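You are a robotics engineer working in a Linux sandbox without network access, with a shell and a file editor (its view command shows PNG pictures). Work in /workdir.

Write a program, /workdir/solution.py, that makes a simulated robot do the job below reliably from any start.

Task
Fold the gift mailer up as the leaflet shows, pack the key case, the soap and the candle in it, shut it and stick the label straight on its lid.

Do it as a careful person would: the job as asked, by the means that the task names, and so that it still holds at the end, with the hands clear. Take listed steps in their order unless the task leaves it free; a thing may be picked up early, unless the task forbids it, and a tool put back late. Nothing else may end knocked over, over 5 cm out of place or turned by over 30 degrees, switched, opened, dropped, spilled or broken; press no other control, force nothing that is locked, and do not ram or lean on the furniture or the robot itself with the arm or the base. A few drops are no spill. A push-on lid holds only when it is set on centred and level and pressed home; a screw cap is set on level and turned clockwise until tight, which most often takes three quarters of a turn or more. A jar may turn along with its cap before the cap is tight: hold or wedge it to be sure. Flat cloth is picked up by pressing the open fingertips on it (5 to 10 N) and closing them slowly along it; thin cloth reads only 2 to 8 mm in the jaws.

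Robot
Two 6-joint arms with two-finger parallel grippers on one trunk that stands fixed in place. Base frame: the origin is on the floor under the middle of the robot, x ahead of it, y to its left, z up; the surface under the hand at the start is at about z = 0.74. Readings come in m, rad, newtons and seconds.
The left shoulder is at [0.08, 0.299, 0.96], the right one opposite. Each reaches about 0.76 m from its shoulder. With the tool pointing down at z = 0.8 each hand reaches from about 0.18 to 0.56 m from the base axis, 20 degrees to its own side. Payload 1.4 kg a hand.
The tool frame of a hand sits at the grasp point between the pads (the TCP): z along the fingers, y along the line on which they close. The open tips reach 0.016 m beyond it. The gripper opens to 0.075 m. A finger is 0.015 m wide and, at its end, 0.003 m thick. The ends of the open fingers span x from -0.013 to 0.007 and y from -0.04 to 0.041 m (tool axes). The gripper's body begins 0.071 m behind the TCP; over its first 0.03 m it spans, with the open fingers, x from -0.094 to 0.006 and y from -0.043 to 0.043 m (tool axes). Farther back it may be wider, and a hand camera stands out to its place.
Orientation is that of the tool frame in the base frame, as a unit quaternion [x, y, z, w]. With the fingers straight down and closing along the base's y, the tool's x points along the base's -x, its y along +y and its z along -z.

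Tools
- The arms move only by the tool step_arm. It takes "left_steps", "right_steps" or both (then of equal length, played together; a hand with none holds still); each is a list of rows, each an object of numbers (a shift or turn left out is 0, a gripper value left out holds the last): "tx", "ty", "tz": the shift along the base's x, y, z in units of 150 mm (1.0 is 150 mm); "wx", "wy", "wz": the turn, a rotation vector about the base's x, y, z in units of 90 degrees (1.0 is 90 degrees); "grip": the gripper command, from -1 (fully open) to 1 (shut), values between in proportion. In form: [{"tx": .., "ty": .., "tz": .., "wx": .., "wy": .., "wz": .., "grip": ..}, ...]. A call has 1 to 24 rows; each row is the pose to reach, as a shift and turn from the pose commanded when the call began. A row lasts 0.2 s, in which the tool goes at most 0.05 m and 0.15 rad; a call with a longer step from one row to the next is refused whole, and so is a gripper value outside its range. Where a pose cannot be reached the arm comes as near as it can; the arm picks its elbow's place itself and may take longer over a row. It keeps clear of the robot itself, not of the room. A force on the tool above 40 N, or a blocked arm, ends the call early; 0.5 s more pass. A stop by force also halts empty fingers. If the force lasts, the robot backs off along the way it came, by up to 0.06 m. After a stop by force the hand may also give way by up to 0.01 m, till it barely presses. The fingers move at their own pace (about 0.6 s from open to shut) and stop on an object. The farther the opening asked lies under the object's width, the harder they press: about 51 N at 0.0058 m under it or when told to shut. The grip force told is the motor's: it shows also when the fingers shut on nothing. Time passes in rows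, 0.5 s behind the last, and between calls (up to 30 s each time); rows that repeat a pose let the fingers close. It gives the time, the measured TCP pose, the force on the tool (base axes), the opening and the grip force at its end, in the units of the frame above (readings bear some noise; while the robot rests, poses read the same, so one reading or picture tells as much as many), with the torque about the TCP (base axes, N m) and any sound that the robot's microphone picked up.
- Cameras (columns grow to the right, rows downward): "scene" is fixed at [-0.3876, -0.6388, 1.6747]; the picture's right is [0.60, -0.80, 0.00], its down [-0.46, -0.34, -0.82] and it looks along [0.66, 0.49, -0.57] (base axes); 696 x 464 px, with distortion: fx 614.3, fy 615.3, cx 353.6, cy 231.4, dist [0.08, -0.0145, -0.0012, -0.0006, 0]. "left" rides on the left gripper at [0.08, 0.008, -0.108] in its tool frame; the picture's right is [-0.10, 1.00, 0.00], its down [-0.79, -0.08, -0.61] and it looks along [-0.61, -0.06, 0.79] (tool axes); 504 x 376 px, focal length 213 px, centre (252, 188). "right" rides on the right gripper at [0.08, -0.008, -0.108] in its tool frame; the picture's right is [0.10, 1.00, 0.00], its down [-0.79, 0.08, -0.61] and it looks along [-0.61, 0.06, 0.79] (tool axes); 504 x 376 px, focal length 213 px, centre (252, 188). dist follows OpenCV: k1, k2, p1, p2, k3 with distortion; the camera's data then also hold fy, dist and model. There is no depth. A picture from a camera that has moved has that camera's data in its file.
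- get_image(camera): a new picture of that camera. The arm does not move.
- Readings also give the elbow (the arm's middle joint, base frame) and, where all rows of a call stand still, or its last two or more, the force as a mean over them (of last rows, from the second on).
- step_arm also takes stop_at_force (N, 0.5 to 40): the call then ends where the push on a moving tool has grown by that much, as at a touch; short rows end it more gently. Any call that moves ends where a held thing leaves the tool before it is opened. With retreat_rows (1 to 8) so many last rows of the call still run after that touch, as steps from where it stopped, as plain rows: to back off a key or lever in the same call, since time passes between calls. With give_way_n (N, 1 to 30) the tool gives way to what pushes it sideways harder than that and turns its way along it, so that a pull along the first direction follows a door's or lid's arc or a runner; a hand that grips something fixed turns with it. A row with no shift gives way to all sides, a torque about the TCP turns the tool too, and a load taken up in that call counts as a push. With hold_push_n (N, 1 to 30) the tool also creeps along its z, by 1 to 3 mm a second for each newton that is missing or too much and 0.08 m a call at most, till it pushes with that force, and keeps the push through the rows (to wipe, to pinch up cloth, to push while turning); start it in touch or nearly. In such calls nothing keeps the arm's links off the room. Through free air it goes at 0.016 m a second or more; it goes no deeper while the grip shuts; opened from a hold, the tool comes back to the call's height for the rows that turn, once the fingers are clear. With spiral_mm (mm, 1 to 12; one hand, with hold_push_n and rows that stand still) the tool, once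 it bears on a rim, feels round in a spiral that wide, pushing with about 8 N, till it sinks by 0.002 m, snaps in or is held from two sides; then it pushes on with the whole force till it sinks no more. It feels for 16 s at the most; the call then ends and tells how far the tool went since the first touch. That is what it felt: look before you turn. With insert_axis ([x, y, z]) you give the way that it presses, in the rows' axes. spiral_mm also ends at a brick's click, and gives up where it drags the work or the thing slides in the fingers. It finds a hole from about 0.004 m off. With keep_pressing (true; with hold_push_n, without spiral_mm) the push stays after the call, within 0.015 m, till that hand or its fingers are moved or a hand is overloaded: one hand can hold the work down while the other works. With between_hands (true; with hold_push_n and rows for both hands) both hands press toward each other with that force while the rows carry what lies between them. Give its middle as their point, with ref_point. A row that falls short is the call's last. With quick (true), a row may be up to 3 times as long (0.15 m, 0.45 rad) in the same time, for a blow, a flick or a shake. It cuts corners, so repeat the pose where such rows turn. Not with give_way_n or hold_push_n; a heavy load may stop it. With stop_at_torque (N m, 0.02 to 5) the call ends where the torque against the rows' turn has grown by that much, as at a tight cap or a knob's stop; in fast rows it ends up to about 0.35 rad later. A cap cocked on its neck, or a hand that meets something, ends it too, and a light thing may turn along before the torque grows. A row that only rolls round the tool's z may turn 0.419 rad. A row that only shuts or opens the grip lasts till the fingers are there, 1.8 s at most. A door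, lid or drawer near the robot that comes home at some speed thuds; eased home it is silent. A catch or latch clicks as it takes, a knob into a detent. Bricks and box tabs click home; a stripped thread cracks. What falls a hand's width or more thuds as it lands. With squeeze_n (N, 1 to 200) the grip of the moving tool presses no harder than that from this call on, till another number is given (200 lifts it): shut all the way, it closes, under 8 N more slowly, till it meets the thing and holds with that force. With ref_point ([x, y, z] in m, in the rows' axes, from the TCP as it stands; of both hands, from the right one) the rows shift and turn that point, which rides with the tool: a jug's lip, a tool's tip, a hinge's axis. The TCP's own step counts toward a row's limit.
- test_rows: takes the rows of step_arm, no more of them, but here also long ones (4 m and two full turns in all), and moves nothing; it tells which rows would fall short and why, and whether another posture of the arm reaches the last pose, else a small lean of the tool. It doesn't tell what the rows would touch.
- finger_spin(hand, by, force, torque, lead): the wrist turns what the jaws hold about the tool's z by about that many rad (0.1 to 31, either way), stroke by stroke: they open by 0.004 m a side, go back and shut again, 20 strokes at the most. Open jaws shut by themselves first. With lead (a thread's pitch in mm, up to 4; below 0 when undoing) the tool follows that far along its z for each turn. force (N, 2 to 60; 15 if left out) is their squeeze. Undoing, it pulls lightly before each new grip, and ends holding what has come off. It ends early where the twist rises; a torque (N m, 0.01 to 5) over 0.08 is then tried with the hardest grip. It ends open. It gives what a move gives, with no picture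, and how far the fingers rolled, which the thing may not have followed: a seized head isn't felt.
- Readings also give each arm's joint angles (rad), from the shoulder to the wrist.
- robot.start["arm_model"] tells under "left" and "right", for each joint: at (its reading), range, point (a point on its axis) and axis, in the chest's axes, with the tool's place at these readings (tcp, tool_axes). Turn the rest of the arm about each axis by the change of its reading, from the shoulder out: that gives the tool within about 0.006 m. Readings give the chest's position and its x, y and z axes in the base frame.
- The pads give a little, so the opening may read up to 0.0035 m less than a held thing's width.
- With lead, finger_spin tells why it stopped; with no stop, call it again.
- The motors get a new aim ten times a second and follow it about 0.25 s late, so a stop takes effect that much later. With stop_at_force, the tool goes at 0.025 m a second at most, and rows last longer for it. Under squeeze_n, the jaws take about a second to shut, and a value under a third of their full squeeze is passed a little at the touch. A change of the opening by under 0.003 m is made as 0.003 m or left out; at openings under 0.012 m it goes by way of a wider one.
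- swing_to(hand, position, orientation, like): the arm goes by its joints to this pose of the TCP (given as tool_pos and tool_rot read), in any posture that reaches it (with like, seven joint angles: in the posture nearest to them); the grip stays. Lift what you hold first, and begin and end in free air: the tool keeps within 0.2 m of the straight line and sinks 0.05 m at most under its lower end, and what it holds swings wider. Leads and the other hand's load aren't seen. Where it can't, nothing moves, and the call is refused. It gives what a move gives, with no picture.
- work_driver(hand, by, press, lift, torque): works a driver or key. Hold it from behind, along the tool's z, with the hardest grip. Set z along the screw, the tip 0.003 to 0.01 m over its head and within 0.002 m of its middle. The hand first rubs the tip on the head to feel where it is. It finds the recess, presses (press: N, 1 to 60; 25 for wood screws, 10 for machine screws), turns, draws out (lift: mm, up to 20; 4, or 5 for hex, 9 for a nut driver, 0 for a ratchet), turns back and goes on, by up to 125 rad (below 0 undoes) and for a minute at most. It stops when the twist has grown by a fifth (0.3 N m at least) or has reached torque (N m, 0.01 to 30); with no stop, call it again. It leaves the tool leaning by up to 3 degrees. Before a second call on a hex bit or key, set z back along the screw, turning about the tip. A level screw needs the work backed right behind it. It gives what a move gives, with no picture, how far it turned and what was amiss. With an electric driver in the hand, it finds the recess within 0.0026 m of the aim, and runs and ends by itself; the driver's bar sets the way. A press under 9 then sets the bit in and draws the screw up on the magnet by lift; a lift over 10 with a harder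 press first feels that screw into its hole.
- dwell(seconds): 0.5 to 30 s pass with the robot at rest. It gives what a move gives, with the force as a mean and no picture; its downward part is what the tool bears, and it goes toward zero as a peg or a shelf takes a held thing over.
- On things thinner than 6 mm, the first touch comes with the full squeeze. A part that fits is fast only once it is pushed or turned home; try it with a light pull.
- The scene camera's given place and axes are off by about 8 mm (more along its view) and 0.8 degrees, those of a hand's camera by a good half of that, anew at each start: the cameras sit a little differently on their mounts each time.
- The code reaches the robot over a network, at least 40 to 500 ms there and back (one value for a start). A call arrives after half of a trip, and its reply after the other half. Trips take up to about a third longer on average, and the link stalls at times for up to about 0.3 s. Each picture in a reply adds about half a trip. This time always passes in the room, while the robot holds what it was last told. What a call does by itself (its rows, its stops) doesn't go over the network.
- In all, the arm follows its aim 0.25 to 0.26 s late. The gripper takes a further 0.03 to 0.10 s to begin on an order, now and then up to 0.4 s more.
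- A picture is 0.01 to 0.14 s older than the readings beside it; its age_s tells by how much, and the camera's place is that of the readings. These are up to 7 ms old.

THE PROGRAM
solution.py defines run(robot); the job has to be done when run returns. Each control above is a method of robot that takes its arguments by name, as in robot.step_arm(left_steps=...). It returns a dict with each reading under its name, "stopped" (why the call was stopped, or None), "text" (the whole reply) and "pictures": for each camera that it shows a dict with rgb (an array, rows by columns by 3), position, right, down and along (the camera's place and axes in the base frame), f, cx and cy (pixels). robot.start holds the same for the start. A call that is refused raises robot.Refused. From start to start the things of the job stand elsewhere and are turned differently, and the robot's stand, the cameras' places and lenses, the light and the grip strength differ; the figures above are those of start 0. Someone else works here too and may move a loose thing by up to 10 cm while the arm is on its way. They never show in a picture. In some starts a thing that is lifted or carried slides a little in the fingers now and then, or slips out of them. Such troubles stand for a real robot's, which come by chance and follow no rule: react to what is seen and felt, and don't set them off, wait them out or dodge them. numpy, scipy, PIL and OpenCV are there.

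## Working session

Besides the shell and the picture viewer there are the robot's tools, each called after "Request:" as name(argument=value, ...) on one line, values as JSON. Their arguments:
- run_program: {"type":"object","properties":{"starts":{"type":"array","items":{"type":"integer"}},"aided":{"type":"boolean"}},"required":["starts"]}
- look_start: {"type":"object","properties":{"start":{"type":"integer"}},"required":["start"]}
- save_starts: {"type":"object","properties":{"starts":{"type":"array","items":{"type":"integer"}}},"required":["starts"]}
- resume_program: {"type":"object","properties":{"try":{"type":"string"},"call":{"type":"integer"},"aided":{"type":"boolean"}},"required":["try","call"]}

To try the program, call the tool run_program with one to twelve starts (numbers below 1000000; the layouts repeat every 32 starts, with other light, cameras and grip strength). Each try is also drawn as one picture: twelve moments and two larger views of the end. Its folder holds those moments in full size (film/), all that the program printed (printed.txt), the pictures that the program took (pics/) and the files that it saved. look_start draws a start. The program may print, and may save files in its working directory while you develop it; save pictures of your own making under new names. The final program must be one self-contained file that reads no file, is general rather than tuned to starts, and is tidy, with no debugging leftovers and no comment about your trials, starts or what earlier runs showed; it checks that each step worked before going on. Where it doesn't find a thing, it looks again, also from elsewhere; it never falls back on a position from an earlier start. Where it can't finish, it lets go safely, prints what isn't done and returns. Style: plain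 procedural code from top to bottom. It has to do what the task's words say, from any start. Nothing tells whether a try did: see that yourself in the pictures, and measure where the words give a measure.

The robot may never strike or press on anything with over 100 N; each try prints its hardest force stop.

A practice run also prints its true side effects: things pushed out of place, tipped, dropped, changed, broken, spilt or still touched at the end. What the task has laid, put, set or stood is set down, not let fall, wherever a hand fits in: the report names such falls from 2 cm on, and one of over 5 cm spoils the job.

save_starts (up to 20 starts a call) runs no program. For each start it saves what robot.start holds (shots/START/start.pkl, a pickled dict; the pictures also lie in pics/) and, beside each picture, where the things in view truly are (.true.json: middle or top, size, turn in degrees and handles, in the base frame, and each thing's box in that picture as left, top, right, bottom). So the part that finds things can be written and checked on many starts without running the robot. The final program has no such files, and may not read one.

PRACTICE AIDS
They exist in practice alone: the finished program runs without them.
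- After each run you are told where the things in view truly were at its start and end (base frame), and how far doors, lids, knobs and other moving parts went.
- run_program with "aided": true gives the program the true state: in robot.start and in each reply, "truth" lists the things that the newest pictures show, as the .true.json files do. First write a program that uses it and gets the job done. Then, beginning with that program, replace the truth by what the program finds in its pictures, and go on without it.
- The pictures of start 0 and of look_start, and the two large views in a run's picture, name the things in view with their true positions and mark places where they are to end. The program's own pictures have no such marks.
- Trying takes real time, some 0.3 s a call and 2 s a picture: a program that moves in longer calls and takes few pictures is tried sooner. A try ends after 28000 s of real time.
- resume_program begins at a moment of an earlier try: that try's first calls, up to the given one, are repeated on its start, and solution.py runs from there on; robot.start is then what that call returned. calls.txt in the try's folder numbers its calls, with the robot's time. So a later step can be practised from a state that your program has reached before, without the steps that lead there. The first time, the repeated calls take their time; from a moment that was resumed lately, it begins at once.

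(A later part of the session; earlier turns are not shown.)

```bash
cd /workdir && cat src/a.py src/b.py
```

```text
"""Folds a gift mailer, packs three gifts in it, shuts it and labels it, with two arms.

Poses are 4x4 matrices in metres.  Places on the mailer are told in millimetres in its own frame:
x to its right, y toward the lid, z up.  The side s is +1 for the right and -1 for the left.
"""
import heapq
import re

import cv2
import numpy as np
from scipy import ndimage
from scipy.spatial.transform import Rotation

# ---------------------------------------------------------------- geometry

EX, EY, EZ = np.eye(3)
TABLE = 0.74


def unit(v):
    v = np.asarray(v, float)
    return v / np.linalg.norm(v)


def sincos(deg):
    return np.sin(np.radians(deg)), np.cos(np.radians(deg))


def rot(axis, deg):
    return cv2.Rodrigues(unit(axis) * np.radians(deg))[0]


def pose(p, R=np.eye(3)):
    T = np.eye(4)
    T[:3, :3], T[:3, 3] = R, p
    return T


def inv(T):
    return pose(-T[:3, :3].T @ T[:3, 3], T[:3, :3].T)


def apply(T, points):
    return np.asarray(points, float) @ T[:3, :3].T + T[:3, 3]


def frame(z, x):
    z = unit(z)
    x = unit(x - z * (x @ z))
    return np.column_stack([x, np.cross(z, x), z])


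def twist(v):
    return pose(v[:3], cv2.Rodrigues(np.asarray(v[3:], float))[0])


def untwist(T):
    return np.r_[T[:3, 3], Rotation.from_matrix(T[:3, :3]).as_rotvec()]


def offset(x, y, z):
    return pose(np.array([x, y, z]) / 1000)


def about(point, axis, deg):
    """A turn about an axis through a point (mm)."""
    R, p = rot(axis, deg), np.array(point) / 1000
    return pose(p - R @ p, R)


def on_table(x, y, yaw):
    return pose([x, y, TABLE], rot(EZ, yaw))


def yaw_of(T):
    return np.degrees(np.arctan2(T[1, 0], T[0, 0]))


def wrap(deg, period=360):
    return (deg + period / 2) % period - period / 2


def between(A, B, t):
    turn = Rotation.from_matrix(B[:3, :3] @ A[:3, :3].T).as_rotvec()
    return pose(A[:3, 3] + t * (B[:3, 3] - A[:3, 3]), cv2.Rodrigues(turn * t)[0] @ A[:3, :3])


def distance(A, B):
    d = untwist(inv(A) @ B)
    return np.linalg.norm(d[:3]), np.linalg.norm(d[3:])


# ---------------------------------------------------------------- the arms

LEFT, RIGHT = -1, 1
NAME = {LEFT: "left", RIGHT: "right"}
Q_LOW = np.array([-2.583, -1.536, 0.035, -1.536, 0.035, -2.059])
Q_HIGH = np.array([3.019, 2.059, 3.054, 1.536, 3.107, 2.059])
Q_REF = np.array([0, 0, np.pi / 2, 0, np.pi / 2, 0])
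TIP = np.array([0.001, 0, 0.016])
WRIST = np.array([-0.044, 0, -0.1663])


def foot(s):
    return np.array([0.06, -0.3 * s, 0.96])


def forward(s, q):
    """The tool's pose at these joint angles, and a point on each joint's axis with its direction."""
    points = foot(s) + [(0, 0, 0), (0.02, 0, 0), (0.02, 0, 0.264), (0.265, 0, 0.324), (0.339, 0, 0.324), (0.339, 0, 0.324)]
    axes = np.array([s * EZ, EY, EY, EY, -s * EZ, s * EX])
    T = np.eye(4)
    for i in range(6):
        points[i], axes[i] = apply(T, points[i]), T[:3, :3] @ axes[i]
        R = cv2.Rodrigues(axes[i] * (q[i] - Q_REF[i]))[0]
        T = pose(points[i] - R @ points[i], R) @ T
    return T @ pose(foot(s) + [0.5053, 0, 0.28], frame(EX, -EZ)), points, axes


def inverse(s, T):
    """The joint angles for a tool pose, or None if it is too far."""
    x, z, w = T[:3, 0], T[:3, 2], apply(T, WRIST) - foot(s)
    yaw = np.arctan2(w[1], w[0])
    out = np.array([np.cos(yaw), np.sin(yaw), 0])
    bend = np.arcsin(np.clip(z @ np.cross(EZ, out), -1, 1))
    pitch = np.pi / 2 - np.arctan2(z @ out, -z[2])
    r, h = np.hypot(w[0], w[1]) - 0.02 - 0.074 * np.cos(pitch), w[2] + 0.074 * np.sin(pitch)
    upper, fore, d = 0.264, np.hypot(0.245, 0.06), np.hypot(r, h)
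    c = (upper ** 2 + d ** 2 - fore ** 2) / (2 * upper * d)
    if abs(c) > 1:
        return None
    shoulder = np.arctan2(r, h) - np.arccos(c)
    slope = np.arctan2(upper * np.cos(shoulder) - h, r - upper * np.sin(shoulder)) + np.arctan2(0.06, 0.245)
    x0 = -np.sin(pitch) * out - np.cos(pitch) * EZ
    roll = np.arctan2(np.cross(x0, x) @ z, x0 @ x)
    return np.array([s * yaw, shoulder, slope - shoulder + np.pi / 2, pitch - slope, np.pi / 2 - s * bend, s * roll])


def slack(s, T):
    """About how far (rad) the arm is from its limits and from the robot's platform in this pose."""
    q = inverse(s, T)
    if q is None:
        return -1.0
    wrist, eye = apply(T, [WRIST, (0.08, 0, -0.108)])
    return min((q - Q_LOW).min(), (Q_HIGH - q).min(), q[2] - 0.35, 8 * (wrist[0] - 0.205), 8 * max(eye[0] - 0.19, eye[2] - 0.93))


def weight_torques(s, q):
    T, P, A = forward(s, q)
    at = np.array([(P[1] + P[2]) / 2, (P[2] + P[3]) / 2, 0.3 * P[3] + 0.7 * P[4], *apply(T, [(-0.044, 0, -0.15), (-0.04, 0, -0.085)])])
    weights = 9.81 * np.array([1.47, 0.98, 0.47, 0.4, 0.7])
    levers = np.array([0 * EZ] + [weights[i - 1:] @ (at[i - 1:] - P[i]) for i in range(1, 6)])
    return levers[:, 0] * A[:, 1] - levers[:, 1] * A[:, 0]


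# ---------------------------------------------------------------- the mailer's shape

CARD = 0.0026
# Each panel of the flat blank: its parent, the crease's distance from the middle, its outline.
PANELS = {
    "base": (None, None, [(88.2, -51.5), (88.2, 51.5), (-88.2, 51.5), (-88.2, -51.5)]),
    "front": ("base", (0, -51.5), [(85, -120.4), (85, -51.5), (-85, -51.5), (-85, -120.4)]),
    "back": ("base", (0, 51.5), [(85, 51.5), (85, 120.4), (-85, 120.4), (-85, 51.5)]),
    "lid": ("back", (0, 120.4), [(77.5, 120.4), (77.5, 220), (-77.5, 220), (-77.5, 120.4)]),
    "tuck": ("lid", (0, 220), [(72.2, 220), (72.2, 263.4), (67.6, 275.7), (55.3, 283.2),
                               (-55.3, 283.2), (-67.6, 275.7), (-72.2, 263.4), (-72.2, 220)]),
}
for side, word in NAME.items():
    for part, parent, crease, outline in (
            (" front ear", "front", 85, [(85, -118.6), (107.6, -116.9), (132.2, -102.5), (132.2, -58), (130, -53), (85, -53)]),
            (" back ear", "back", 85, [(85, 53), (130, 53), (132.2, 58), (132.2, 102.5), (107.6, 116.9), (85, 118.6)]),
            (" outer", "base", 88.2, [(88.2, -52.3), (157.3, -52.3), (157.3, 52.3), (88.2, 52.3)]),
            (" top", word + " outer", 157.3, [(157.3, -48.8), (164.1, -48.8), (164.1, 48.8), (157.3, 48.8)]),
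            (" inner", word + " top", 164.1, [(164.1, -48.6), (231.5, -45.7), (231.5, 45.7), (164.1, 48.6)]),
            (" wing", "lid", 77.5, [(77.5, 123.2), (91.6, 126.6), (106.2, 133.8), (122.3, 147.7), (136.8, 166.5),
                                    (136.8, 192.7), (77.5, 213.8)])):
        PANELS[word + part] = (parent, (crease * side, 0), [(x * side, y) for x, y in outline[::side]])
CREASES = list(PANELS)[1:]
OUTLINES = [np.array(outline) / 1000 for _, _, outline in PANELS.values()]


def bend(name, deg):
    """The turn of a panel about its own crease."""
    x, y = PANELS[name][1]
    return about((x, y, 1.4), (y, -x, 0), deg)


def panel_poses(bends):
    """Where the flat coordinates of each panel lie in the mailer's frame when the creases have these angles."""
    out = {"base": np.eye(4)}
    for name in CREASES:
        out[name] = out[PANELS[name][0]] @ bend(name, bends.get(name, 0))
    return out


def hangs_from(name, crease):
    return name == crease or (name != "base" and hangs_from(PANELS[name][0], crease))


def inside(outline, xy):
    edge, to = np.roll(outline, -1, 0) - outline, xy[:, None] - outline
    return (edge[:, 0] * to[..., 1] - edge[:, 1] * to[..., 0] > -2e-5).all(1)


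def rim_samples():
    """Rows of x, y, tangent, panel number and whether the edge is a cut one, every 4 mm round each panel."""
    rows = []
    for k, (name, outline) in enumerate(zip(PANELS, OUTLINES)):
        kin = [o for other, o in zip(PANELS, OUTLINES) if name == PANELS[other][0] or other == PANELS[name][0]]
        for a, b in zip(outline, np.roll(outline, -1, 0)):
            n, t = int(np.linalg.norm(b - a) / 0.004) - 1, unit(b - a)
            for p in a + np.outer((np.arange(n) + 1) / (n + 1), b - a):
                notch = (name == "front" and np.hypot(p[0], p[1] + 0.12) < 0.014) or (abs(p[0]) > 0.231 and abs(p[1]) < 0.011)
                if not notch:
                    beyond = p + 0.002 * np.array([[t[1], -t[0]]])
                    rows.append([*p, *t, k, not any(inside(o, beyond)[0] for o in kin)])
    return np.array(rows)


RIM = rim_samples()
RIM_PANEL = RIM[:, 4].astype(int)
RIM_MOVES = np.array([[hangs_from(name, crease) for crease in CREASES] for name in PANELS])[RIM_PANEL]


# ---------------------------------------------------------------- what the robot believes

# One Kalman filter holds each arm's errors (joint offsets, camera mount, sag, foot), the scene camera's
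# error, the mailer's pose (as a small change of belief["box"]) and the angles of its creases.
PART = {LEFT: np.arange(24), RIGHT: np.arange(24, 48), "scene": np.arange(48, 54), "box": np.arange(54, 60),
        "bends": np.arange(60, 60 + len(CREASES))}
ARM_MEAN = np.r_[np.zeros(12), 0, 0.0006, 0.0001, 0.002, 0.001, 0, 0.0016, 0, -0.0013, 0, -0.008, 0]
ARM_SPREAD = np.r_[0.02, 0.02, 0.02, 0.035, 0.03, 0.04, 0.003, 0.003, 0.005, 0.006, 0.006, 0.006,
                   1e-5, 0.0004, 0.0008, 0.002, 0.002, 1e-5, 0.005, 0.003, 0.002, 0.009, 0.005, 0.001]
JOINT_PLAY = np.array([0.002, 0.001, 0.001, 0.002, 0.003, 0.004])
belief = {"x": np.r_[ARM_MEAN, ARM_MEAN, np.zeros(12 + len(CREASES))],
          "P": np.diag(np.r_[ARM_SPREAD, ARM_SPREAD, 0.008, 0.008, 0.014, 0.01, 0.01, 0.01, np.full(6 + len(CREASES), 1e-3)] ** 2),
          "box": np.eye(4), "mount": {}}


def forget(index, mean, spread):
    belief["x"][index] = mean
    belief["P"][index, :] = belief["P"][:, index] = 0
    belief["P"][index, index] = np.square(spread)


def expect_box(B, mm, deg, lying=True):
    """Believe that the mailer is at B, give or take so much; when lying, flat on the table."""
    rise, tilt = (0.3, 0.2) if lying else (mm, deg)
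    belief["box"] = on_table(B[0, 3], B[1, 3], yaw_of(B)) if lying else B
    forget(PART["box"], 0, np.r_[np.array([mm, mm, rise]) / 1000, np.radians([tilt, tilt, deg])])


def expect_bend(name, deg, spread):
    forget(PART["bends"][CREASES.index(name)], np.radians(deg), np.radians(spread))


def box(x=None):
    return belief["box"] @ twist((belief["x"] if x is None else x)[PART["box"]])


def bends(x=None):
    return dict(zip(CREASES, np.degrees((belief["x"] if x is None else x)[PART["bends"]])))


def doubt(name):
    i = PART["bends"][CREASES.index(name)]
    return np.degrees(np.sqrt(belief["P"][i, i]))


def panel(name):
    return box() @ panel_poses(bends())[name]


def foot_error(s, errors):
    return pose(foot(s)) @ twist(errors[18:24]) @ pose(-foot(s))


def true_tool(s, q, x=None):
    errors = (belief["x"] if x is None else x)[PART[s]]
    return foot_error(s, errors) @ forward(s, q + errors[:6] + errors[12:18] * weight_torques(s, q))[0]


def motor_angles(s, T):
    errors = belief["x"][PART[s]]
    q = inverse(s, inv(foot_error(s, errors)) @ T)
    return None if q is None else q - errors[:6] - errors[12:18] * weight_torques(s, q)


def kalman(J, miss, R):
    gain = belief["P"] @ J.T @ np.linalg.inv(J @ belief["P"] @ J.T + R)
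    belief["x"] = belief["x"] + gain @ miss
    P = belief["P"] - gain @ J @ belief["P"]
    belief["P"] = (P + P.T) / 2


# ---------------------------------------------------------------- pictures

def prepare(source, raw, readings):
    """A picture with its arm's angles and with maps of how teal each pixel is."""
    pic = dict(raw, source=source)
    if source != "scene":
        pic["q"] = np.delete(readings[NAME[source] + "_joint angles"], 2)
    r, g, b = cv2.split(cv2.GaussianBlur(pic["rgb"].astype(np.float32), (0, 0), 0.6))
    cool = 0.6 * g + 0.4 * b
    pic["cool"] = cool - r
    pic["teal"] = (cool - r) / (cool + r + 10)
    pic["teal"][(pic["teal"] > 0) & ((b > 1.35 * g + 4) | (b < 0.55 * g - 4))] = 0
    dark = cv2.dilate(r, np.ones((3, 3))) < 0.42 * np.median(r[pic["teal"] < -0.1])
    pic["teal"][dark] = np.maximum(pic["teal"][dark], -0.05)
    return pic


def given_camera(pic):
    return pose(pic["position"], frame(pic["along"], np.array(pic["right"])))


def camera(pic, x=None):
    x, source = belief["x"] if x is None else x, pic["source"]
    if source == "scene":
        return given_camera(pic) @ twist(x[PART[source]])
    return true_tool(source, pic["q"], x) @ belief["mount"][source] @ twist(x[PART[source]][6:12])


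def project(pic, C, points):
    v = apply(inv(C), points)
    x, y = v[..., 0] / np.maximum(v[..., 2], 1e-3), v[..., 1] / np.maximum(v[..., 2], 1e-3)
    if "dist" in pic:
        k1, k2, p1, p2, k3 = pic["dist"]
        r2 = np.minimum(x * x + y * y, 1.5)
        g = 1 + r2 * (k1 + r2 * (k2 + r2 * k3))
        x, y = x * g + 2 * p1 * x * y + p2 * (r2 + 2 * x * x), y * g + p1 * (r2 + 2 * y * y) + 2 * p2 * x * y
    return np.stack([x * pic["f"] + pic["cx"], y * pic.get("fy", pic["f"]) + pic["cy"]], -1)


def sample(image, uv, fill=np.nan):
    return ndimage.map_coordinates(image, [uv[..., 1], uv[..., 0]], order=1, cval=fill)


def across(pic, C, points, tangents):
    """Where points of a line show in the picture, and the line's normal there."""
    uv = project(pic, C, points)
    t = project(pic, C, points + tangents * 1e-3) - uv
    t /= np.linalg.norm(t, axis=1)[:, None] + 1e-12
    return uv, np.c_[-t[:, 1], t[:, 0]]


def top_view(pic, image, xs, ys, z):
    """The picture as a map of the level plane at height z."""
    C, (X, Y) = camera(pic), np.meshgrid(xs, ys, indexing="ij")
    points = np.dstack([X, Y, np.full_like(X, z)])
    return np.where(apply(inv(C), points)[..., 2] > 0.03, sample(image, project(pic, C, points)), np.nan)


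def camera_slopes(pic, C, points, normals):
    """How far points move along their normals in the picture for a small twist of the camera."""
    uv = project(pic, C, points)
    return np.stack([((project(pic, C @ twist(e * 1e-5), points) - uv) * normals).sum(1) / 1e-5 for e in np.eye(6)], 1)


def fit_mount(s, pics):
    """Find how a hand's camera sits, from the outline of its open fingers, which stays colourless in all pictures."""
    finger = np.array([(6.1, 56.9, -40.1), (6.7, 44.6, -12.5), (7.2, 40.8, 6.4), (5.7, 40.2, 15.9), (5.0, 37.8, 15.9),
                       (-5.2, 37.7, 16.1), (-18.8, 38.1, 3.5), (-34.3, 38.7, -17.7)]) / 1000
    points, tangents = [], []
    for sign in (1, -1):
        corners = finger * [1, sign, 1]
        for a, b, n in zip(corners, corners[1:], (8, 8, 8, 2, 3, 8, 8)):
            points += [a + (b - a) * (i + 0.5) / n for i in range(n)]
            tangents += [unit(b - a) * sign] * n
    points, tangents = np.array(points), np.array(tangents)
    pic, colour, C = pics[0], np.mean([np.abs(p["cool"]) for p in pics], 0), belief["mount"][s]
    uv, normals = across(pic, C, points, tangents)
    shifts = np.mgrid[-18:19, -18:19].reshape(2, -1).T
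    step = sample(colour, uv + shifts[:, None] + 3 * normals, 0) - sample(colour, uv + shifts[:, None] - 3 * normals, 0)
    m = np.r_[-shifts[np.clip(step, -15, 15).sum(1).argmax()] * 0.15 / pic["f"], 0, 0, 0, 0]
    prior = 1 / ARM_SPREAD[6:12] ** 2
    for reach in (5, 4, 3, 2.5):
        uv, normals = across(pic, C @ twist(m), points, tangents)
        v = sample(colour, uv[:, None] + np.linspace(-reach, reach, 21)[:, None] * normals[:, None], 0)
        low, high = v[:, :2].mean(1), v[:, -2:].mean(1)
        off = (0.5 - np.clip((v - low[:, None]) / (high - low + 1e-6)[:, None], 0, 1).mean(1)) * 2.1 * reach
        w = ((high > low + 12) & (low < 0.45 * high)) / (1 + (3 * off / reach) ** 2)
        J = camera_slopes(pic, C @ twist(m), points, normals)
        H = J.T @ (J * w[:, None]) + np.diag(prior)
        m = m + np.linalg.solve(H, J.T @ (w * off) - prior * m)
    if w.sum() < 30:
        return False
    i = PART[s][6:12]
    belief["x"][i], belief["P"][np.ix_(i, i)] = m, np.linalg.inv(H)
    return True


def match_blank(pics, centre, span, yaws):
    """The pose of the flat blank that covers the most teal, and the share of its area that is seen to be teal."""
    cell, n, m = 0.004, 75, int(span / 0.004)
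    steps = cell * np.arange(-n - m, n + m + 1)
    maps = [top_view(pic, pic["teal"], centre[0] + steps, centre[1] + steps, TABLE + CARD) for pic in pics]
    vote = np.clip(sum((t > 0.12) * 1.0 - (t < -0.1) for t in maps), -1, 1).astype(np.float32)
    best, share = None, -1
    for yaw in yaws:
        shape = np.zeros((2 * n + 1, 2 * n + 1), np.float32)
        for outline in OUTLINES:
            corners = (outline @ rot(EZ, yaw)[:2, :2].T / cell + n)[:, ::-1]
            cv2.fillConvexPoly(shape, np.round(corners * 8).astype(np.int32), 1, shift=3)
        score = cv2.matchTemplate(vote, shape, cv2.TM_CCORR) / shape.sum()
        if score.max() > share:
            i, j = np.unravel_index(score.argmax(), score.shape)
            best, share = on_table(centre[0] + (i - m) * cell, centre[1] + (j - m) * cell, yaw), score.max()
    return best, share


def match_box(pics):
    """The pose, within 0.14 m and 45 degrees of the believed one, in which the folded mailer covers the most teal."""
    points = np.vstack([apply(T, np.c_[0.3 * outline.mean(0) + 0.7 * outline, np.zeros(len(outline))])
                        for T, outline in zip(panel_poses(bends()).values(), OUTLINES)]
                       + [apply(T, np.c_[0.97 * RIM[RIM_PANEL == k][::4, :2] + 0.03 * OUTLINES[k].mean(0), 0 * RIM[RIM_PANEL == k][::4, 0]])
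                          for k, T in enumerate(panel_poses(bends()).values())])
    best = np.array([*box()[:2, 3], yaw_of(box())])
    for step in (0.014, 0.004):
        shifts = step * np.c_[np.mgrid[-10:11, -10:11].reshape(2, -1).T, np.zeros(441)]
        yaws, scores = best[2] + 600 * step * np.arange(-5, 6), []
        for yaw in yaws:
            at = apply(on_table(*best[:2], yaw), points) + shifts[:, None]
            teal = [sample(pic["teal"], project(pic, camera(pic), at), 0) for pic in pics]
            scores.append(sum((t > 0.12) * 1.0 - 2 * (t < -0.1) for t in teal).sum(1))
        k, i = np.unravel_index(np.argmax(scores), np.shape(scores))
        best = np.array([*(best[:2] + shifts[i, :2]), yaws[k]])
    return on_table(*best)


def card_hit(poses, eye, points):
    """For the ray to each point, the share of the way at which it meets each panel (inf if it misses)."""
    hits = np.full((len(points), len(poses)), np.inf)
    for k, (T, outline) in enumerate(zip(poses, OUTLINES)):
        start, way = apply(inv(T), eye), (points - eye) @ T[:3, :3]
        t = (CARD / 2 - start[2]) / (way[:, 2] + 1e-12)
        hits[:, k] = np.where((t > 0) & inside(outline, start[:2] + t[:, None] * way[:, :2]), t, np.inf)
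    return hits


def seen_rim(pic, C, angles):
    """The rim points of the faces that a camera sees, with the card's cut edge or the room next to them."""
    poses = np.array(list(panel_poses(dict(zip(CREASES, np.degrees(angles)))).values()))
    R, eye = poses[RIM_PANEL, :3, :3], C[:3, 3]
    middle = np.einsum("nij,nj->ni", R, np.c_[RIM[:, :2], np.full(len(RIM), CARD / 2)]) + poses[RIM_PANEL, :3, 3]
    tangents = np.einsum("nij,nj->ni", R[..., :2], RIM[:, 2:4])
    facing = ((eye - middle) * R[..., 2]).sum(1) / np.linalg.norm(eye - middle, axis=1)
    half = np.sign(facing)[:, None] * R[..., 2] * CARD / 2
    points = middle + half
    uv, normals = across(pic, C, points, tangents * np.sign(facing)[:, None])
    depth = apply(inv(C), points)[:, 2]
    keep = (abs(facing) > 0.12) & (depth > 0.03) & (uv > 0).all(1) & (uv < pic["teal"].shape[::-1]).all(1)
    outward = normals @ C[:3, :2].T * (depth / pic["f"])[:, None]
    cut_width = ((project(pic, C, middle - half) - uv) * normals).sum(1) * RIM[:, 5]
    others = RIM_PANEL[keep, None] != np.arange(len(poses))
    within = np.where(others, card_hit(poses, eye, (points - 2 * outward)[keep]), np.inf).min(1)
    beyond = np.where(others, card_hit(poses, eye, (points + 3 * outward)[keep]), np.inf).min(1)
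    good = (within > 1) & (np.isinf(beyond) | ((beyond > 1 + 0.006 / depth[keep]) & (cut_width[keep] > 2)))
    index = np.flatnonzero(keep)[good]
    J = np.zeros((len(index), len(CREASES)))
    for k, name in enumerate(CREASES):
        (x, y), T = PANELS[name][1], poses[k + 1]
        swing = np.cross(T[:3, :3] @ unit((y, -x, 0)), points[index] - apply(T, (x / 1000, y / 1000, CARD / 2)))
        J[:, k] = RIM_MOVES[index, k] * ((project(pic, C, points[index] + 1e-5 * swing) - uv[index]) * normals[index]).sum(1) / 1e-5
    J = np.c_[camera_slopes(pic, C, points[index], normals[index]), J]
    return uv[index], normals[index], J, np.isinf(beyond[good]), index


def find_edges(pic, uv, normals, reach, against_room):
    """How far along each normal the teal ends, whether such an end was found, and whether the view is free there."""
    s, k = np.arange(-reach - 3, reach + 3.01, 0.5), 5
    at = uv[:, None] + s[:, None] * normals[:, None]
    teal, cool = sample(pic["teal"], at), np.nan_to_num(sample(pic["cool"], at))
    drop = np.nan_to_num(teal[:, k - 2:-k - 2] - teal[:, k + 2:len(s) - k + 2])
    ends = np.where(against_room[:, None], teal[:, 2 * k:] < -0.1, (teal[:, k + 2:len(s) - k + 2] < 0.1) & (drop > 0.15) & (reach < 10))
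    score = np.where((teal[:, :-2 * k] > 0.12) & ends, drop * (1 - 0.4 * abs(s[k:-k]) / reach), 0)
    j = score.argmax(1) + k
    run = cool[np.arange(len(uv))[:, None], j[:, None] + np.arange(-k, k + 1)]
    run = np.minimum.accumulate(run, axis=1)
    high, low = run[:, :2].mean(1), run[:, -1]
    off = s[j] - 2.75 + 0.5 * np.clip((run - low[:, None]) / (high - low + 1e-6)[:, None], 0, 1).sum(1)
    free = ((teal[:, [0, -1]] > 0.12) | (teal[:, [0, -1]] < -0.1)).all(1)
    return off, score.max(1) > 0.03, free


def fit_box(pic, start=None):
    """Fit the mailer's outline to a picture and update the belief.  Gives the share of the outline that fits."""
    def view(x):
        return inv(box(x)) @ camera(pic, x)
    C0, angles, n = view(belief["x"]), belief["x"][PART["bends"]], 6 + len(CREASES)
    link, noise = np.zeros((n, len(belief["x"]))), np.diag(np.r_[[2e-4] * 3, [5e-4] * 3, [0.004] * len(CREASES)] ** 2)
    link[6:, PART["bends"]] = np.eye(len(CREASES))
    for i in np.r_[PART[pic["source"]], PART["box"]]:
        link[:6, i] = untwist(inv(C0) @ view(belief["x"] + 1e-5 * (np.arange(len(belief["x"])) == i))) / 1e-5
    if pic["source"] != "scene":
        play = link[:, PART[pic["source"]][:6]] * JOINT_PLAY
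        noise += play @ play.T
    spread = link @ belief["P"] @ link.T + noise
    prior, m = np.linalg.inv(spread), np.zeros(n)
    if start is not None:
        m[:6] = untwist(inv(C0) @ inv(start) @ camera(pic))
    for limit in (40, 30, 20, 14, 9, 6, 4, 3, 3):
        uv, normals, J, against_room, index = seen_rim(pic, C0 @ twist(m[:6]), angles + m[6:])
        if len(uv) < 20:
            return 0
        unsure = np.sqrt(((J @ spread) * J).sum(1))
        reach = int(min(limit, 4 + 3 * np.percentile(unsure, 80)))
        off, found, free = find_edges(pic, uv, normals, reach, against_room)
        found &= abs(off) < 3 + 3.5 * unsure
        scale, d = max(0.6, reach / 4), np.zeros(n)
        for _ in range(6):
            w = found / (1 + ((off - J @ d) / scale) ** 2)
            H = J.T @ (J * w[:, None]) / scale ** 2
            d = np.linalg.solve(H + prior, J.T @ (w * off) / scale ** 2 - prior @ m)
        m = m + d
    fits = found & (abs(off - J @ d) < 1.5)
    share = fits.sum() / max(1, (fits | (free & against_room)).sum())
    pic["fit"] = (uv, fits, free, index, m @ prior @ m)
    if fits.sum() < 20 or share < 0.5:
        return 0
    R = np.linalg.inv(H / 2 + 1e-4 * prior)
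    kalman(link, m + R @ prior @ m / 2, R + noise)
    return share
```

```bash
cd /workdir && cat src/c.py src/i.py src/p.py src/dev.py
```

```text
# ---------------------------------------------------------------- moving and looking

class Trouble(Exception):
    """A step did not work."""


state = {"robot": None, "now": None, "aim": {}, "jaws": {LEFT: 75, RIGHT: 75}, "adrift": {},
         "heard": "", "gifts": {}, "slipped": []}


def begin(robot):
    state["robot"], state["now"] = robot, robot.start
    for s, word in NAME.items():
        state["aim"][s] = reading(s)
        belief["mount"][s] = inv(reading(s)) @ given_camera(robot.start["pictures"][word])


def reading(s):
    now = state["now"]
    return pose(now[NAME[s] + "_tool_pos"], Rotation.from_quat(now[NAME[s] + "_tool_rot"]).as_matrix())


def where(s):
    return true_tool(s, inverse(s, reading(s)))


def aimed(s):
    return true_tool(s, inverse(s, state["aim"][s]))


def opening(s):
    return 1000 * state["now"][NAME[s] + "_opening"]


def force(s):
    return np.array(state["now"][NAME[s] + "_wrist_force"])


def tip(T):
    return apply(T, TIP)


def raised(T, mm):
    return offset(0, 0, mm) @ T


def backed(T, mm):
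    return T @ offset(0, 0, -mm)


def hand(s, at, cam, lean=0, tilt=0, point=(1, 0, 16)):
    """The pose that puts a point of the hand at a place (both mm), told for the right hand and mirrored for the left.

    The camera's side faces the azimuth cam; the hand leans toward that side, then tilts toward its -y finger.
    """
    R = frame(-EZ, rot(EZ, cam) @ EX) @ rot(EX, tilt) @ rot(EY, -lean)
    return np.diag([s, 1, 1, 1]) @ pose((np.array(at) - R @ point) / 1000, R) @ np.diag([1, s, 1, 1])


def command_for(s, T):
    q = motor_angles(s, T)
    if q is None or (q < Q_LOW - 0.15).any() or (q > Q_HIGH + 0.15).any():
        raise Trouble(f"the {NAME[s]} hand cannot reach {np.round(tip(T), 2)}")
    return forward(s, np.clip(q, Q_LOW, Q_HIGH))[0]


def row(s, command, jaws):
    now = state["aim"][s]
    shift = (command[:3, 3] - now[:3, 3]) / 0.15
    turn = Rotation.from_matrix(command[:3, :3] @ now[:3, :3].T).as_rotvec() / (np.pi / 2)
    values = [*shift, *turn, np.clip(1 - jaws / 37.5, -1, 1)]
    return dict(zip(("tx", "ty", "tz", "wx", "wy", "wz", "grip"), map(float, values)))


def order(control, **arguments):
    try:
        state["now"] = getattr(state["robot"], control)(**arguments)
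    except state["robot"].Refused as why:
        raise Trouble(f"the robot refused a move ({why})")
    state["heard"] += str(state["now"].get("heard", ""))
    return state["now"]


def play(paths, **options):
    """Run equally long lists of (command, opening), one for each hand that moves."""
    hitches = 0
    while next(iter(paths.values())):
        reply = order("step_arm", **{NAME[s] + "_steps": [row(s, *step) for step in path[:24]] for s, path in paths.items()}, **options)
        ended = re.search(r"row (\d+)", reply["text"]) if reply["stopped"] else re.search(r"out of reach.*?row (\d+)", reply["text"])
        done, missing = min(int(ended.group(1)) if ended else 24, len(next(iter(paths.values())))), 0
        for s, path in paths.items():
            before, (state["aim"][s], state["jaws"][s]) = path[done - 2][0] if done > 1 else state["aim"][s], path[done - 1]
            short = re.search(NAME[s] + r" hand out of reach.*?short by ([\d.]+) m and ([\d.]+) rad", reply["text"])
            if short:
                shares = np.array(short.groups(), float) / np.add(distance(before, state["aim"][s]), (0.001, 0.004))
                state["aim"][s], state["adrift"][s] = between(state["aim"][s], before, min(shares.max(), 1)), True
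                missing = max(missing, float(short.group(1)))
        paths = {s: path[done:] for s, path in paths.items()}
        goals = {s: path[0][0] if path else state["aim"][s] for s, path in paths.items()}
        if reply["stopped"]:
            state["aim"], state["adrift"] = {s: reading(s) for s in NAME}, {}
            if "left the tool" not in reply["stopped"]:
                raise Trouble(reply["stopped"])
        hitches += bool(ended)
        if missing > 0.009 or hitches > 8:
            raise Trouble("an arm cannot get to where it is needed")
        if reply["stopped"] or (ended and next(iter(paths.values()))):
            paths = {s: [(between(state["aim"][s], goals[s], t), state["jaws"][s]) for t in (0.3, 0.6)] + path for s, path in paths.items()}


def move(ways, step=30, turn=7, **options):
    """Move the hands in step through waypoints, each a pose or (pose, opening), in rows of so many mm and degrees."""
    at = {s: (aimed(s), state["jaws"][s]) for s in ways}
    paths = {s: [] for s in ways}
    for k in range(max(map(len, ways.values()))):
        to = {s: way[min(k, len(way) - 1)] for s, way in ways.items()}
        to = {s: w if isinstance(w, tuple) else (w, at[s][1]) for s, w in to.items()}
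        far, wide = np.max([distance(at[s][0], to[s][0]) for s in ways], 0)
        n = max(1, int(np.ceil(max(1000 * far / step, np.degrees(wide) / turn))))
        for s in ways:
            paths[s] += [(command_for(s, between(at[s][0], to[s][0], t)), at[s][1] + t * (to[s][1] - at[s][1]))
                         for t in np.arange(1, n + 1) / n]
        at = to
    play(paths, **options)


def go(s, *way, **options):
    move({s: way}, **options)


def travel(s, *way, jaws=None):
    """Go through free air by the joints, which never asks for a posture that the arm cannot take."""
    q, path = inverse(s, state["aim"][s]), []
    for T in way:
        goal = inverse(s, command_for(s, T))
        fine = [forward(s, q + t * (goal - q))[0] for t in np.linspace(0, 1, 9)]
        far, wide = 8 * np.max([distance(A, B) for A, B in zip(fine, fine[1:])], 0)
        n = max(1, int(np.ceil(max(far / 0.04, wide / 0.135))))
        path += [(forward(s, q + t * (goal - q))[0], state["jaws"][s] if jaws is None else jaws) for t in np.arange(1, n + 1) / n]
        q = goal
    play({s: path})
    if state["adrift"].get(s) or distance(reading(s), state["aim"][s])[0] > 0.012:
        resync(s, way[-1])


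def set_jaws(s, mm, **options):
    play({s: [(state["aim"][s], mm)]}, **options)


def wait(seconds):
    order("dwell", seconds=seconds)


def resync(s, T):
    """Go to T by an absolute command, after a call in which the robot has shifted the command by itself."""
    C = command_for(s, T)
    order("swing_to", hand=NAME[s], position=C[:3, 3].tolist(), orientation=Rotation.from_matrix(C[:3, :3]).as_quat().tolist())
    state["aim"][s], state["adrift"][s] = C, False


def settle(s, T, times=2):
    """Correct the command until the fingertips stand where T has them, in spite of the joints' friction."""
    for _ in range(times):
        miss = tip(T) - tip(where(s))
        if np.linalg.norm(miss) > 0.001:
            go(s, pose(0.9 * miss) @ aimed(s))


def steer(goals, **options):
    """Take hands that work against a load to their (pose, opening), by keeping the command ahead by the present lag."""
    lags = {s: np.clip(tip(aimed(s)) - tip(where(s)), -0.028, 0.028) for s in goals}
    move({s: [(pose(lags[s]) @ T, gap)] for s, (T, gap) in goals.items()}, step=7, turn=4, **options)


def feel_down(s, depth, push=4):
    """Lower the hand in small steps until something bears it."""
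    for _ in range(int(depth / 3) + 1):
        go(s, raised(aimed(s), -3))
        if tip(where(s))[2] - tip(aimed(s))[2] > 0.002 and force(s)[2] > push:
            return True
    return False


def in_jaws(s, name):
    """Tell the filter that this panel lies flat between the pads of a hand."""
    q, x = inverse(s, reading(s)), belief["x"]

    def miss(x):
        G = inv(box(x) @ panel_poses(bends(x))[name]) @ true_tool(s, q, x)
        return np.array([apply(G, (0, 0, 0.008))[2] - CARD / 2, G[2, 0], G[2, 2]])
    kalman(np.stack([miss(x + e) - miss(x) for e in 1e-5 * np.eye(len(x))], 1) / 1e-5, -miss(x), np.diag([0.001, 0.03, 0.04]) ** 2)


def picture(source):
    name = NAME.get(source, source)
    return prepare(source, state["robot"].get_image(camera=name)["pictures"][name], state["now"])


def look(*sources):
    """Update the belief about the mailer from these cameras; True if any of them saw it as expected."""
    return max(fit_box(picture(source)) for source in sources) > 0


def find_box(*sources):
    """Look at the mailer where it stands free, and search for it if it is not where it was.  Gives the share of its outline that fits."""
    expect_box(box(), 3, 2)
    pics = [picture(source) for source in sources]
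    shares = [fit_box(pic) for pic in pics]
    if shares[-1] < 0.6:
        expect_box(match_box(pics), 8, 5)
        shares = [fit_box(pic) for pic in pics]
    if max(shares) < 0.55:
        raise Trouble("the mailer is not to be seen as it should be")
    return np.mean(shares)


# ---------------------------------------------------------------- the job

def make_room():
    survey()
    find_label()
    travel(RIGHT, parked(RIGHT))
    park_gifts(*GIFTS)


def clear_hands():
    """Set down what the hands still hold, let go and draw them back."""
    for s in NAME:
        try:
            holds = {k: state["jaws"][k] == 0 and opening(k) > 1 for k in NAME}
            if holds[s] and not holds[-s]:
                feel_down(s, 1000 * (tip(where(s))[2] - TABLE) - 10)
            if holds[s]:
                set_jaws(s, opening(s) + 16, squeeze_n=200)
            if tip(where(s))[2] < TABLE + 0.14:
                go(s, backed(aimed(s), 45), raised(backed(aimed(s), 45), 100))
            travel(s, parked(s))
        except Trouble as trouble:
            print(f"The {NAME[s]} hand could not be drawn back: {trouble}.")


def run(robot):
    begin(robot)
    steps = [("finding the things", make_room), ("folding the mailer", fold_box), ("packing the gifts", pack_gifts),
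             ("shutting the lid", shut_box), ("sticking the label on", stick_label)]
    try:
        while steps:
            steps[0][1]()
            steps.pop(0)
        print("The mailer is folded, packed, shut and labelled.")
    except Trouble as trouble:
        print(f"Stopped because {trouble}.  Not done: {', '.join(name for name, _ in steps)}.")
        import traceback; print([(k.name, k.lineno) for k in traceback.extract_tb(trouble.__traceback__)][1:5], calls())  #D
    clear_hands()
_run = run
@guarded
def run(robot):
    _run(Spy(robot))

# ---- development only
import pickle, copy, base64, zlib, warnings, time as _time; warnings.simplefilter("ignore")
LOG = []; DEV = {"tf": {}, "D": np.eye(4), "n0": 0}
np.set_printoptions(precision=1, suppress=True, linewidth=200)
TN = {"base": "", "front": " front wall", "back": " back wall", "lid": " lid", "tuck": " tuck flap"}
TC = {"base": (0, 0), "front": (0, -86), "back": (0, 86), "lid": (0, 170.3), "tuck": (0, 251)}
for _n, _s in (("left", -1), ("right", 1)):
    for _a, _b, _c in (("back ear", "back ear", (107.6, 84.6)), ("front ear", "front ear", (107.6, -84.6)), ("inner", "inner wall", (197.85, 0)), ("wing", "lid wing", (102.2, 170)), ("outer", "outer wall", (122.9, 0)), ("top", "wall top", (160.9, 0))):
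        TN[_n + " " + _a] = f" {_n} {_b}"; TC[_n + " " + _a] = (_c[0] * _s, _c[1])
import builtins as _b
def print(*a, **k):
    with open("dbg.txt", "a") as f: _b.print(*a, **k, file=f)
    if a and (DEV.get("loud") or re.match(r"[A-Z][a-z]* [a-z]|\[\(|SHORT|FAILED|OPEN", str(a[0]))): _b.print(*a, **k)
def snap(): return copy.deepcopy(({k: v for k, v in state.items() if k not in ("robot", "now")}, belief, DEV))
class Spy:
    def __init__(self, robot): self.r = robot; self.start = robot.start; self.Refused = robot.Refused
    def __getattr__(self, name):
        def call(**k):
            r = getattr(self.r, name)(**k); LOG.append([name, dict(r), k.get("camera"), None])
            if r.get("stopped"): print("STOP", calls(), r["stopped"][:30], end=" ")
            if "out of reach" in r["text"]: print("SHORT", calls(), r["text"].split("out of reach")[1][35:110].split("\n")[0])
            if "heard" in r["text"]: print("HEARD", str(r.get("heard"))[:12], end=" ")
            if r.get("truth"): DEV["truth"] = r["truth"]; true_state()
            return r
        return call
def calls(): return DEV["n0"] + len(LOG)
_fit_box = fit_box
def fit_box(pic, start=None):
    before = snap(); share = _fit_box(pic, start)
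    if LOG: LOG[-1][3] = (pic.get("fit"), share, before, pic.get("q"))
    if not share: print("NOFIT", calls(), end=" ")
    return share
MARKS = {}
def mark(name):
    wait(0.5); MARKS[name] = (calls(), snap()); print("MARK", name, calls())
def save(): pickle.dump((LOG, MARKS, DEV["n0"]), open("log.pkl", "wb"))
def restore(robot):
    n, (st, b, d) = pickle.loads(zlib.decompress(base64.b64decode(SAVED)))
    state.update(st, robot=Spy(robot), now=robot.start); belief.update(b); DEV.update(d, n0=n)
def true_state():
    t = {k["name"]: k for k in DEV.get("truth", [])}; F = DEV["tf"]; seen = []
    for n in TN:
        k = t.get("gift mailer" + TN[n])
        if k and "now" in k: F[n] = k["now"]
        if k and (n == "base" or PANELS[n][0] in seen): seen.append(n)
    DEV["fresh"] = [n for n in TN if "gift mailer" + TN[n] in t]
    if len(seen) < 3: return None, F
    P = panel_poses(F)
    A = np.array([apply(P[n], [TC[n][0] / 1000, TC[n][1] / 1000, 0.0013]) for n in seen]); B = np.array([t["gift mailer" + TN[n]]["centre"] for n in seen])
    R = Rotation.align_vectors(B - B.mean(0), A - A.mean(0))[0].as_matrix()
    return DEV["D"] @ pose(B.mean(0) - R @ A.mean(0), R), F
def ab(n): return "".join(w[0] for w in n.split()) if " " in n else n[:2]
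def tell(tag="", est=True):
    B, F = true_state(); b = bends()
    d = "?" if B is None else "%.0f %.0f %.0f|%.0f %.0f %.0f" % (*(untwist(inv(box()) @ B) * np.repeat([1000, 57.3], 3)),)
    print(tag, "[%s]" % d, " ".join("%s=%.0f%s" % (ab(n), v, "/%.0f" % b[n] if est and abs(b[n] - v) > 3 else "") for n, v in F.items() if n in DEV["fresh"] and (abs(v) > 2.5 or abs(b[n]) > 4)))
def ang(*names):
    true_state(); print("<" + " ".join("%.0f" % DEV["tf"].get(n, 0) + "?" * (n not in DEV["fresh"]) for n in names) + ">", end=" ")
def brief(s, point=(1, 0, 16)):
    p = apply(inv(box()) @ where(s), np.array(point) * [1, s, 1] / 1000) * 1000
    print("(%.0f %.0f %.0f|%.0f %.0f %.0f)" % (*p, *(box()[:3, :3] @ force(s))), end=" ")
def align():
    DEV["D"] = np.eye(4); B = true_state()[0]
    if B is not None: DEV["D"] = on_table(box()[0, 3], box()[1, 3], yaw_of(box())) @ inv(on_table(B[0, 3], B[1, 3], yaw_of(B)))
def gt(name):
    k = {k["name"]: k for k in DEV.get("truth", [])}.get(name)
    if k is None: print("{?}", end=" "); return
    c = apply(DEV["D"], k["centre"]); B = true_state()[0]; t = c - tip(where(LEFT))
    print("{tip %.0f %.0f %.0f z%.0f tilt %s" % (*(1000 * t), 1000 * (c[2] - TABLE), k.get("tilt")), "" if B is None or np.linalg.norm(c - B[:3, 3]) > .1 else "box %.0f %.0f %.0f" % (*(1000 * apply(inv(B), c)[:2]), wrap(k["yaw"] - yaw_of(B), 180)), end="} ")
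def guarded(f):
    def run(robot):
        try: f(robot)
        except Exception as e:
            import traceback; print("FAILED", repr(e)[:150], [(k.name, k.lineno) for k in traceback.extract_tb(e.__traceback__)][1:5])
        finally: save()
    run.inner = f
    return run
def lt(tag, E):
    k = {k["name"]: k for k in DEV.get("truth", [])}.get("label")
    print(tag, k and (np.round(1000 * apply(inv(E) @ DEV["D"], k["centre"])), round(wrap(k["yaw"] + yaw_of(DEV["D"]) - yaw_of(E))), k["tilt"], k["foot_top_z"]), np.round(1000 * apply(inv(E), tip(where(RIGHT)))), np.round(force(RIGHT)))
```

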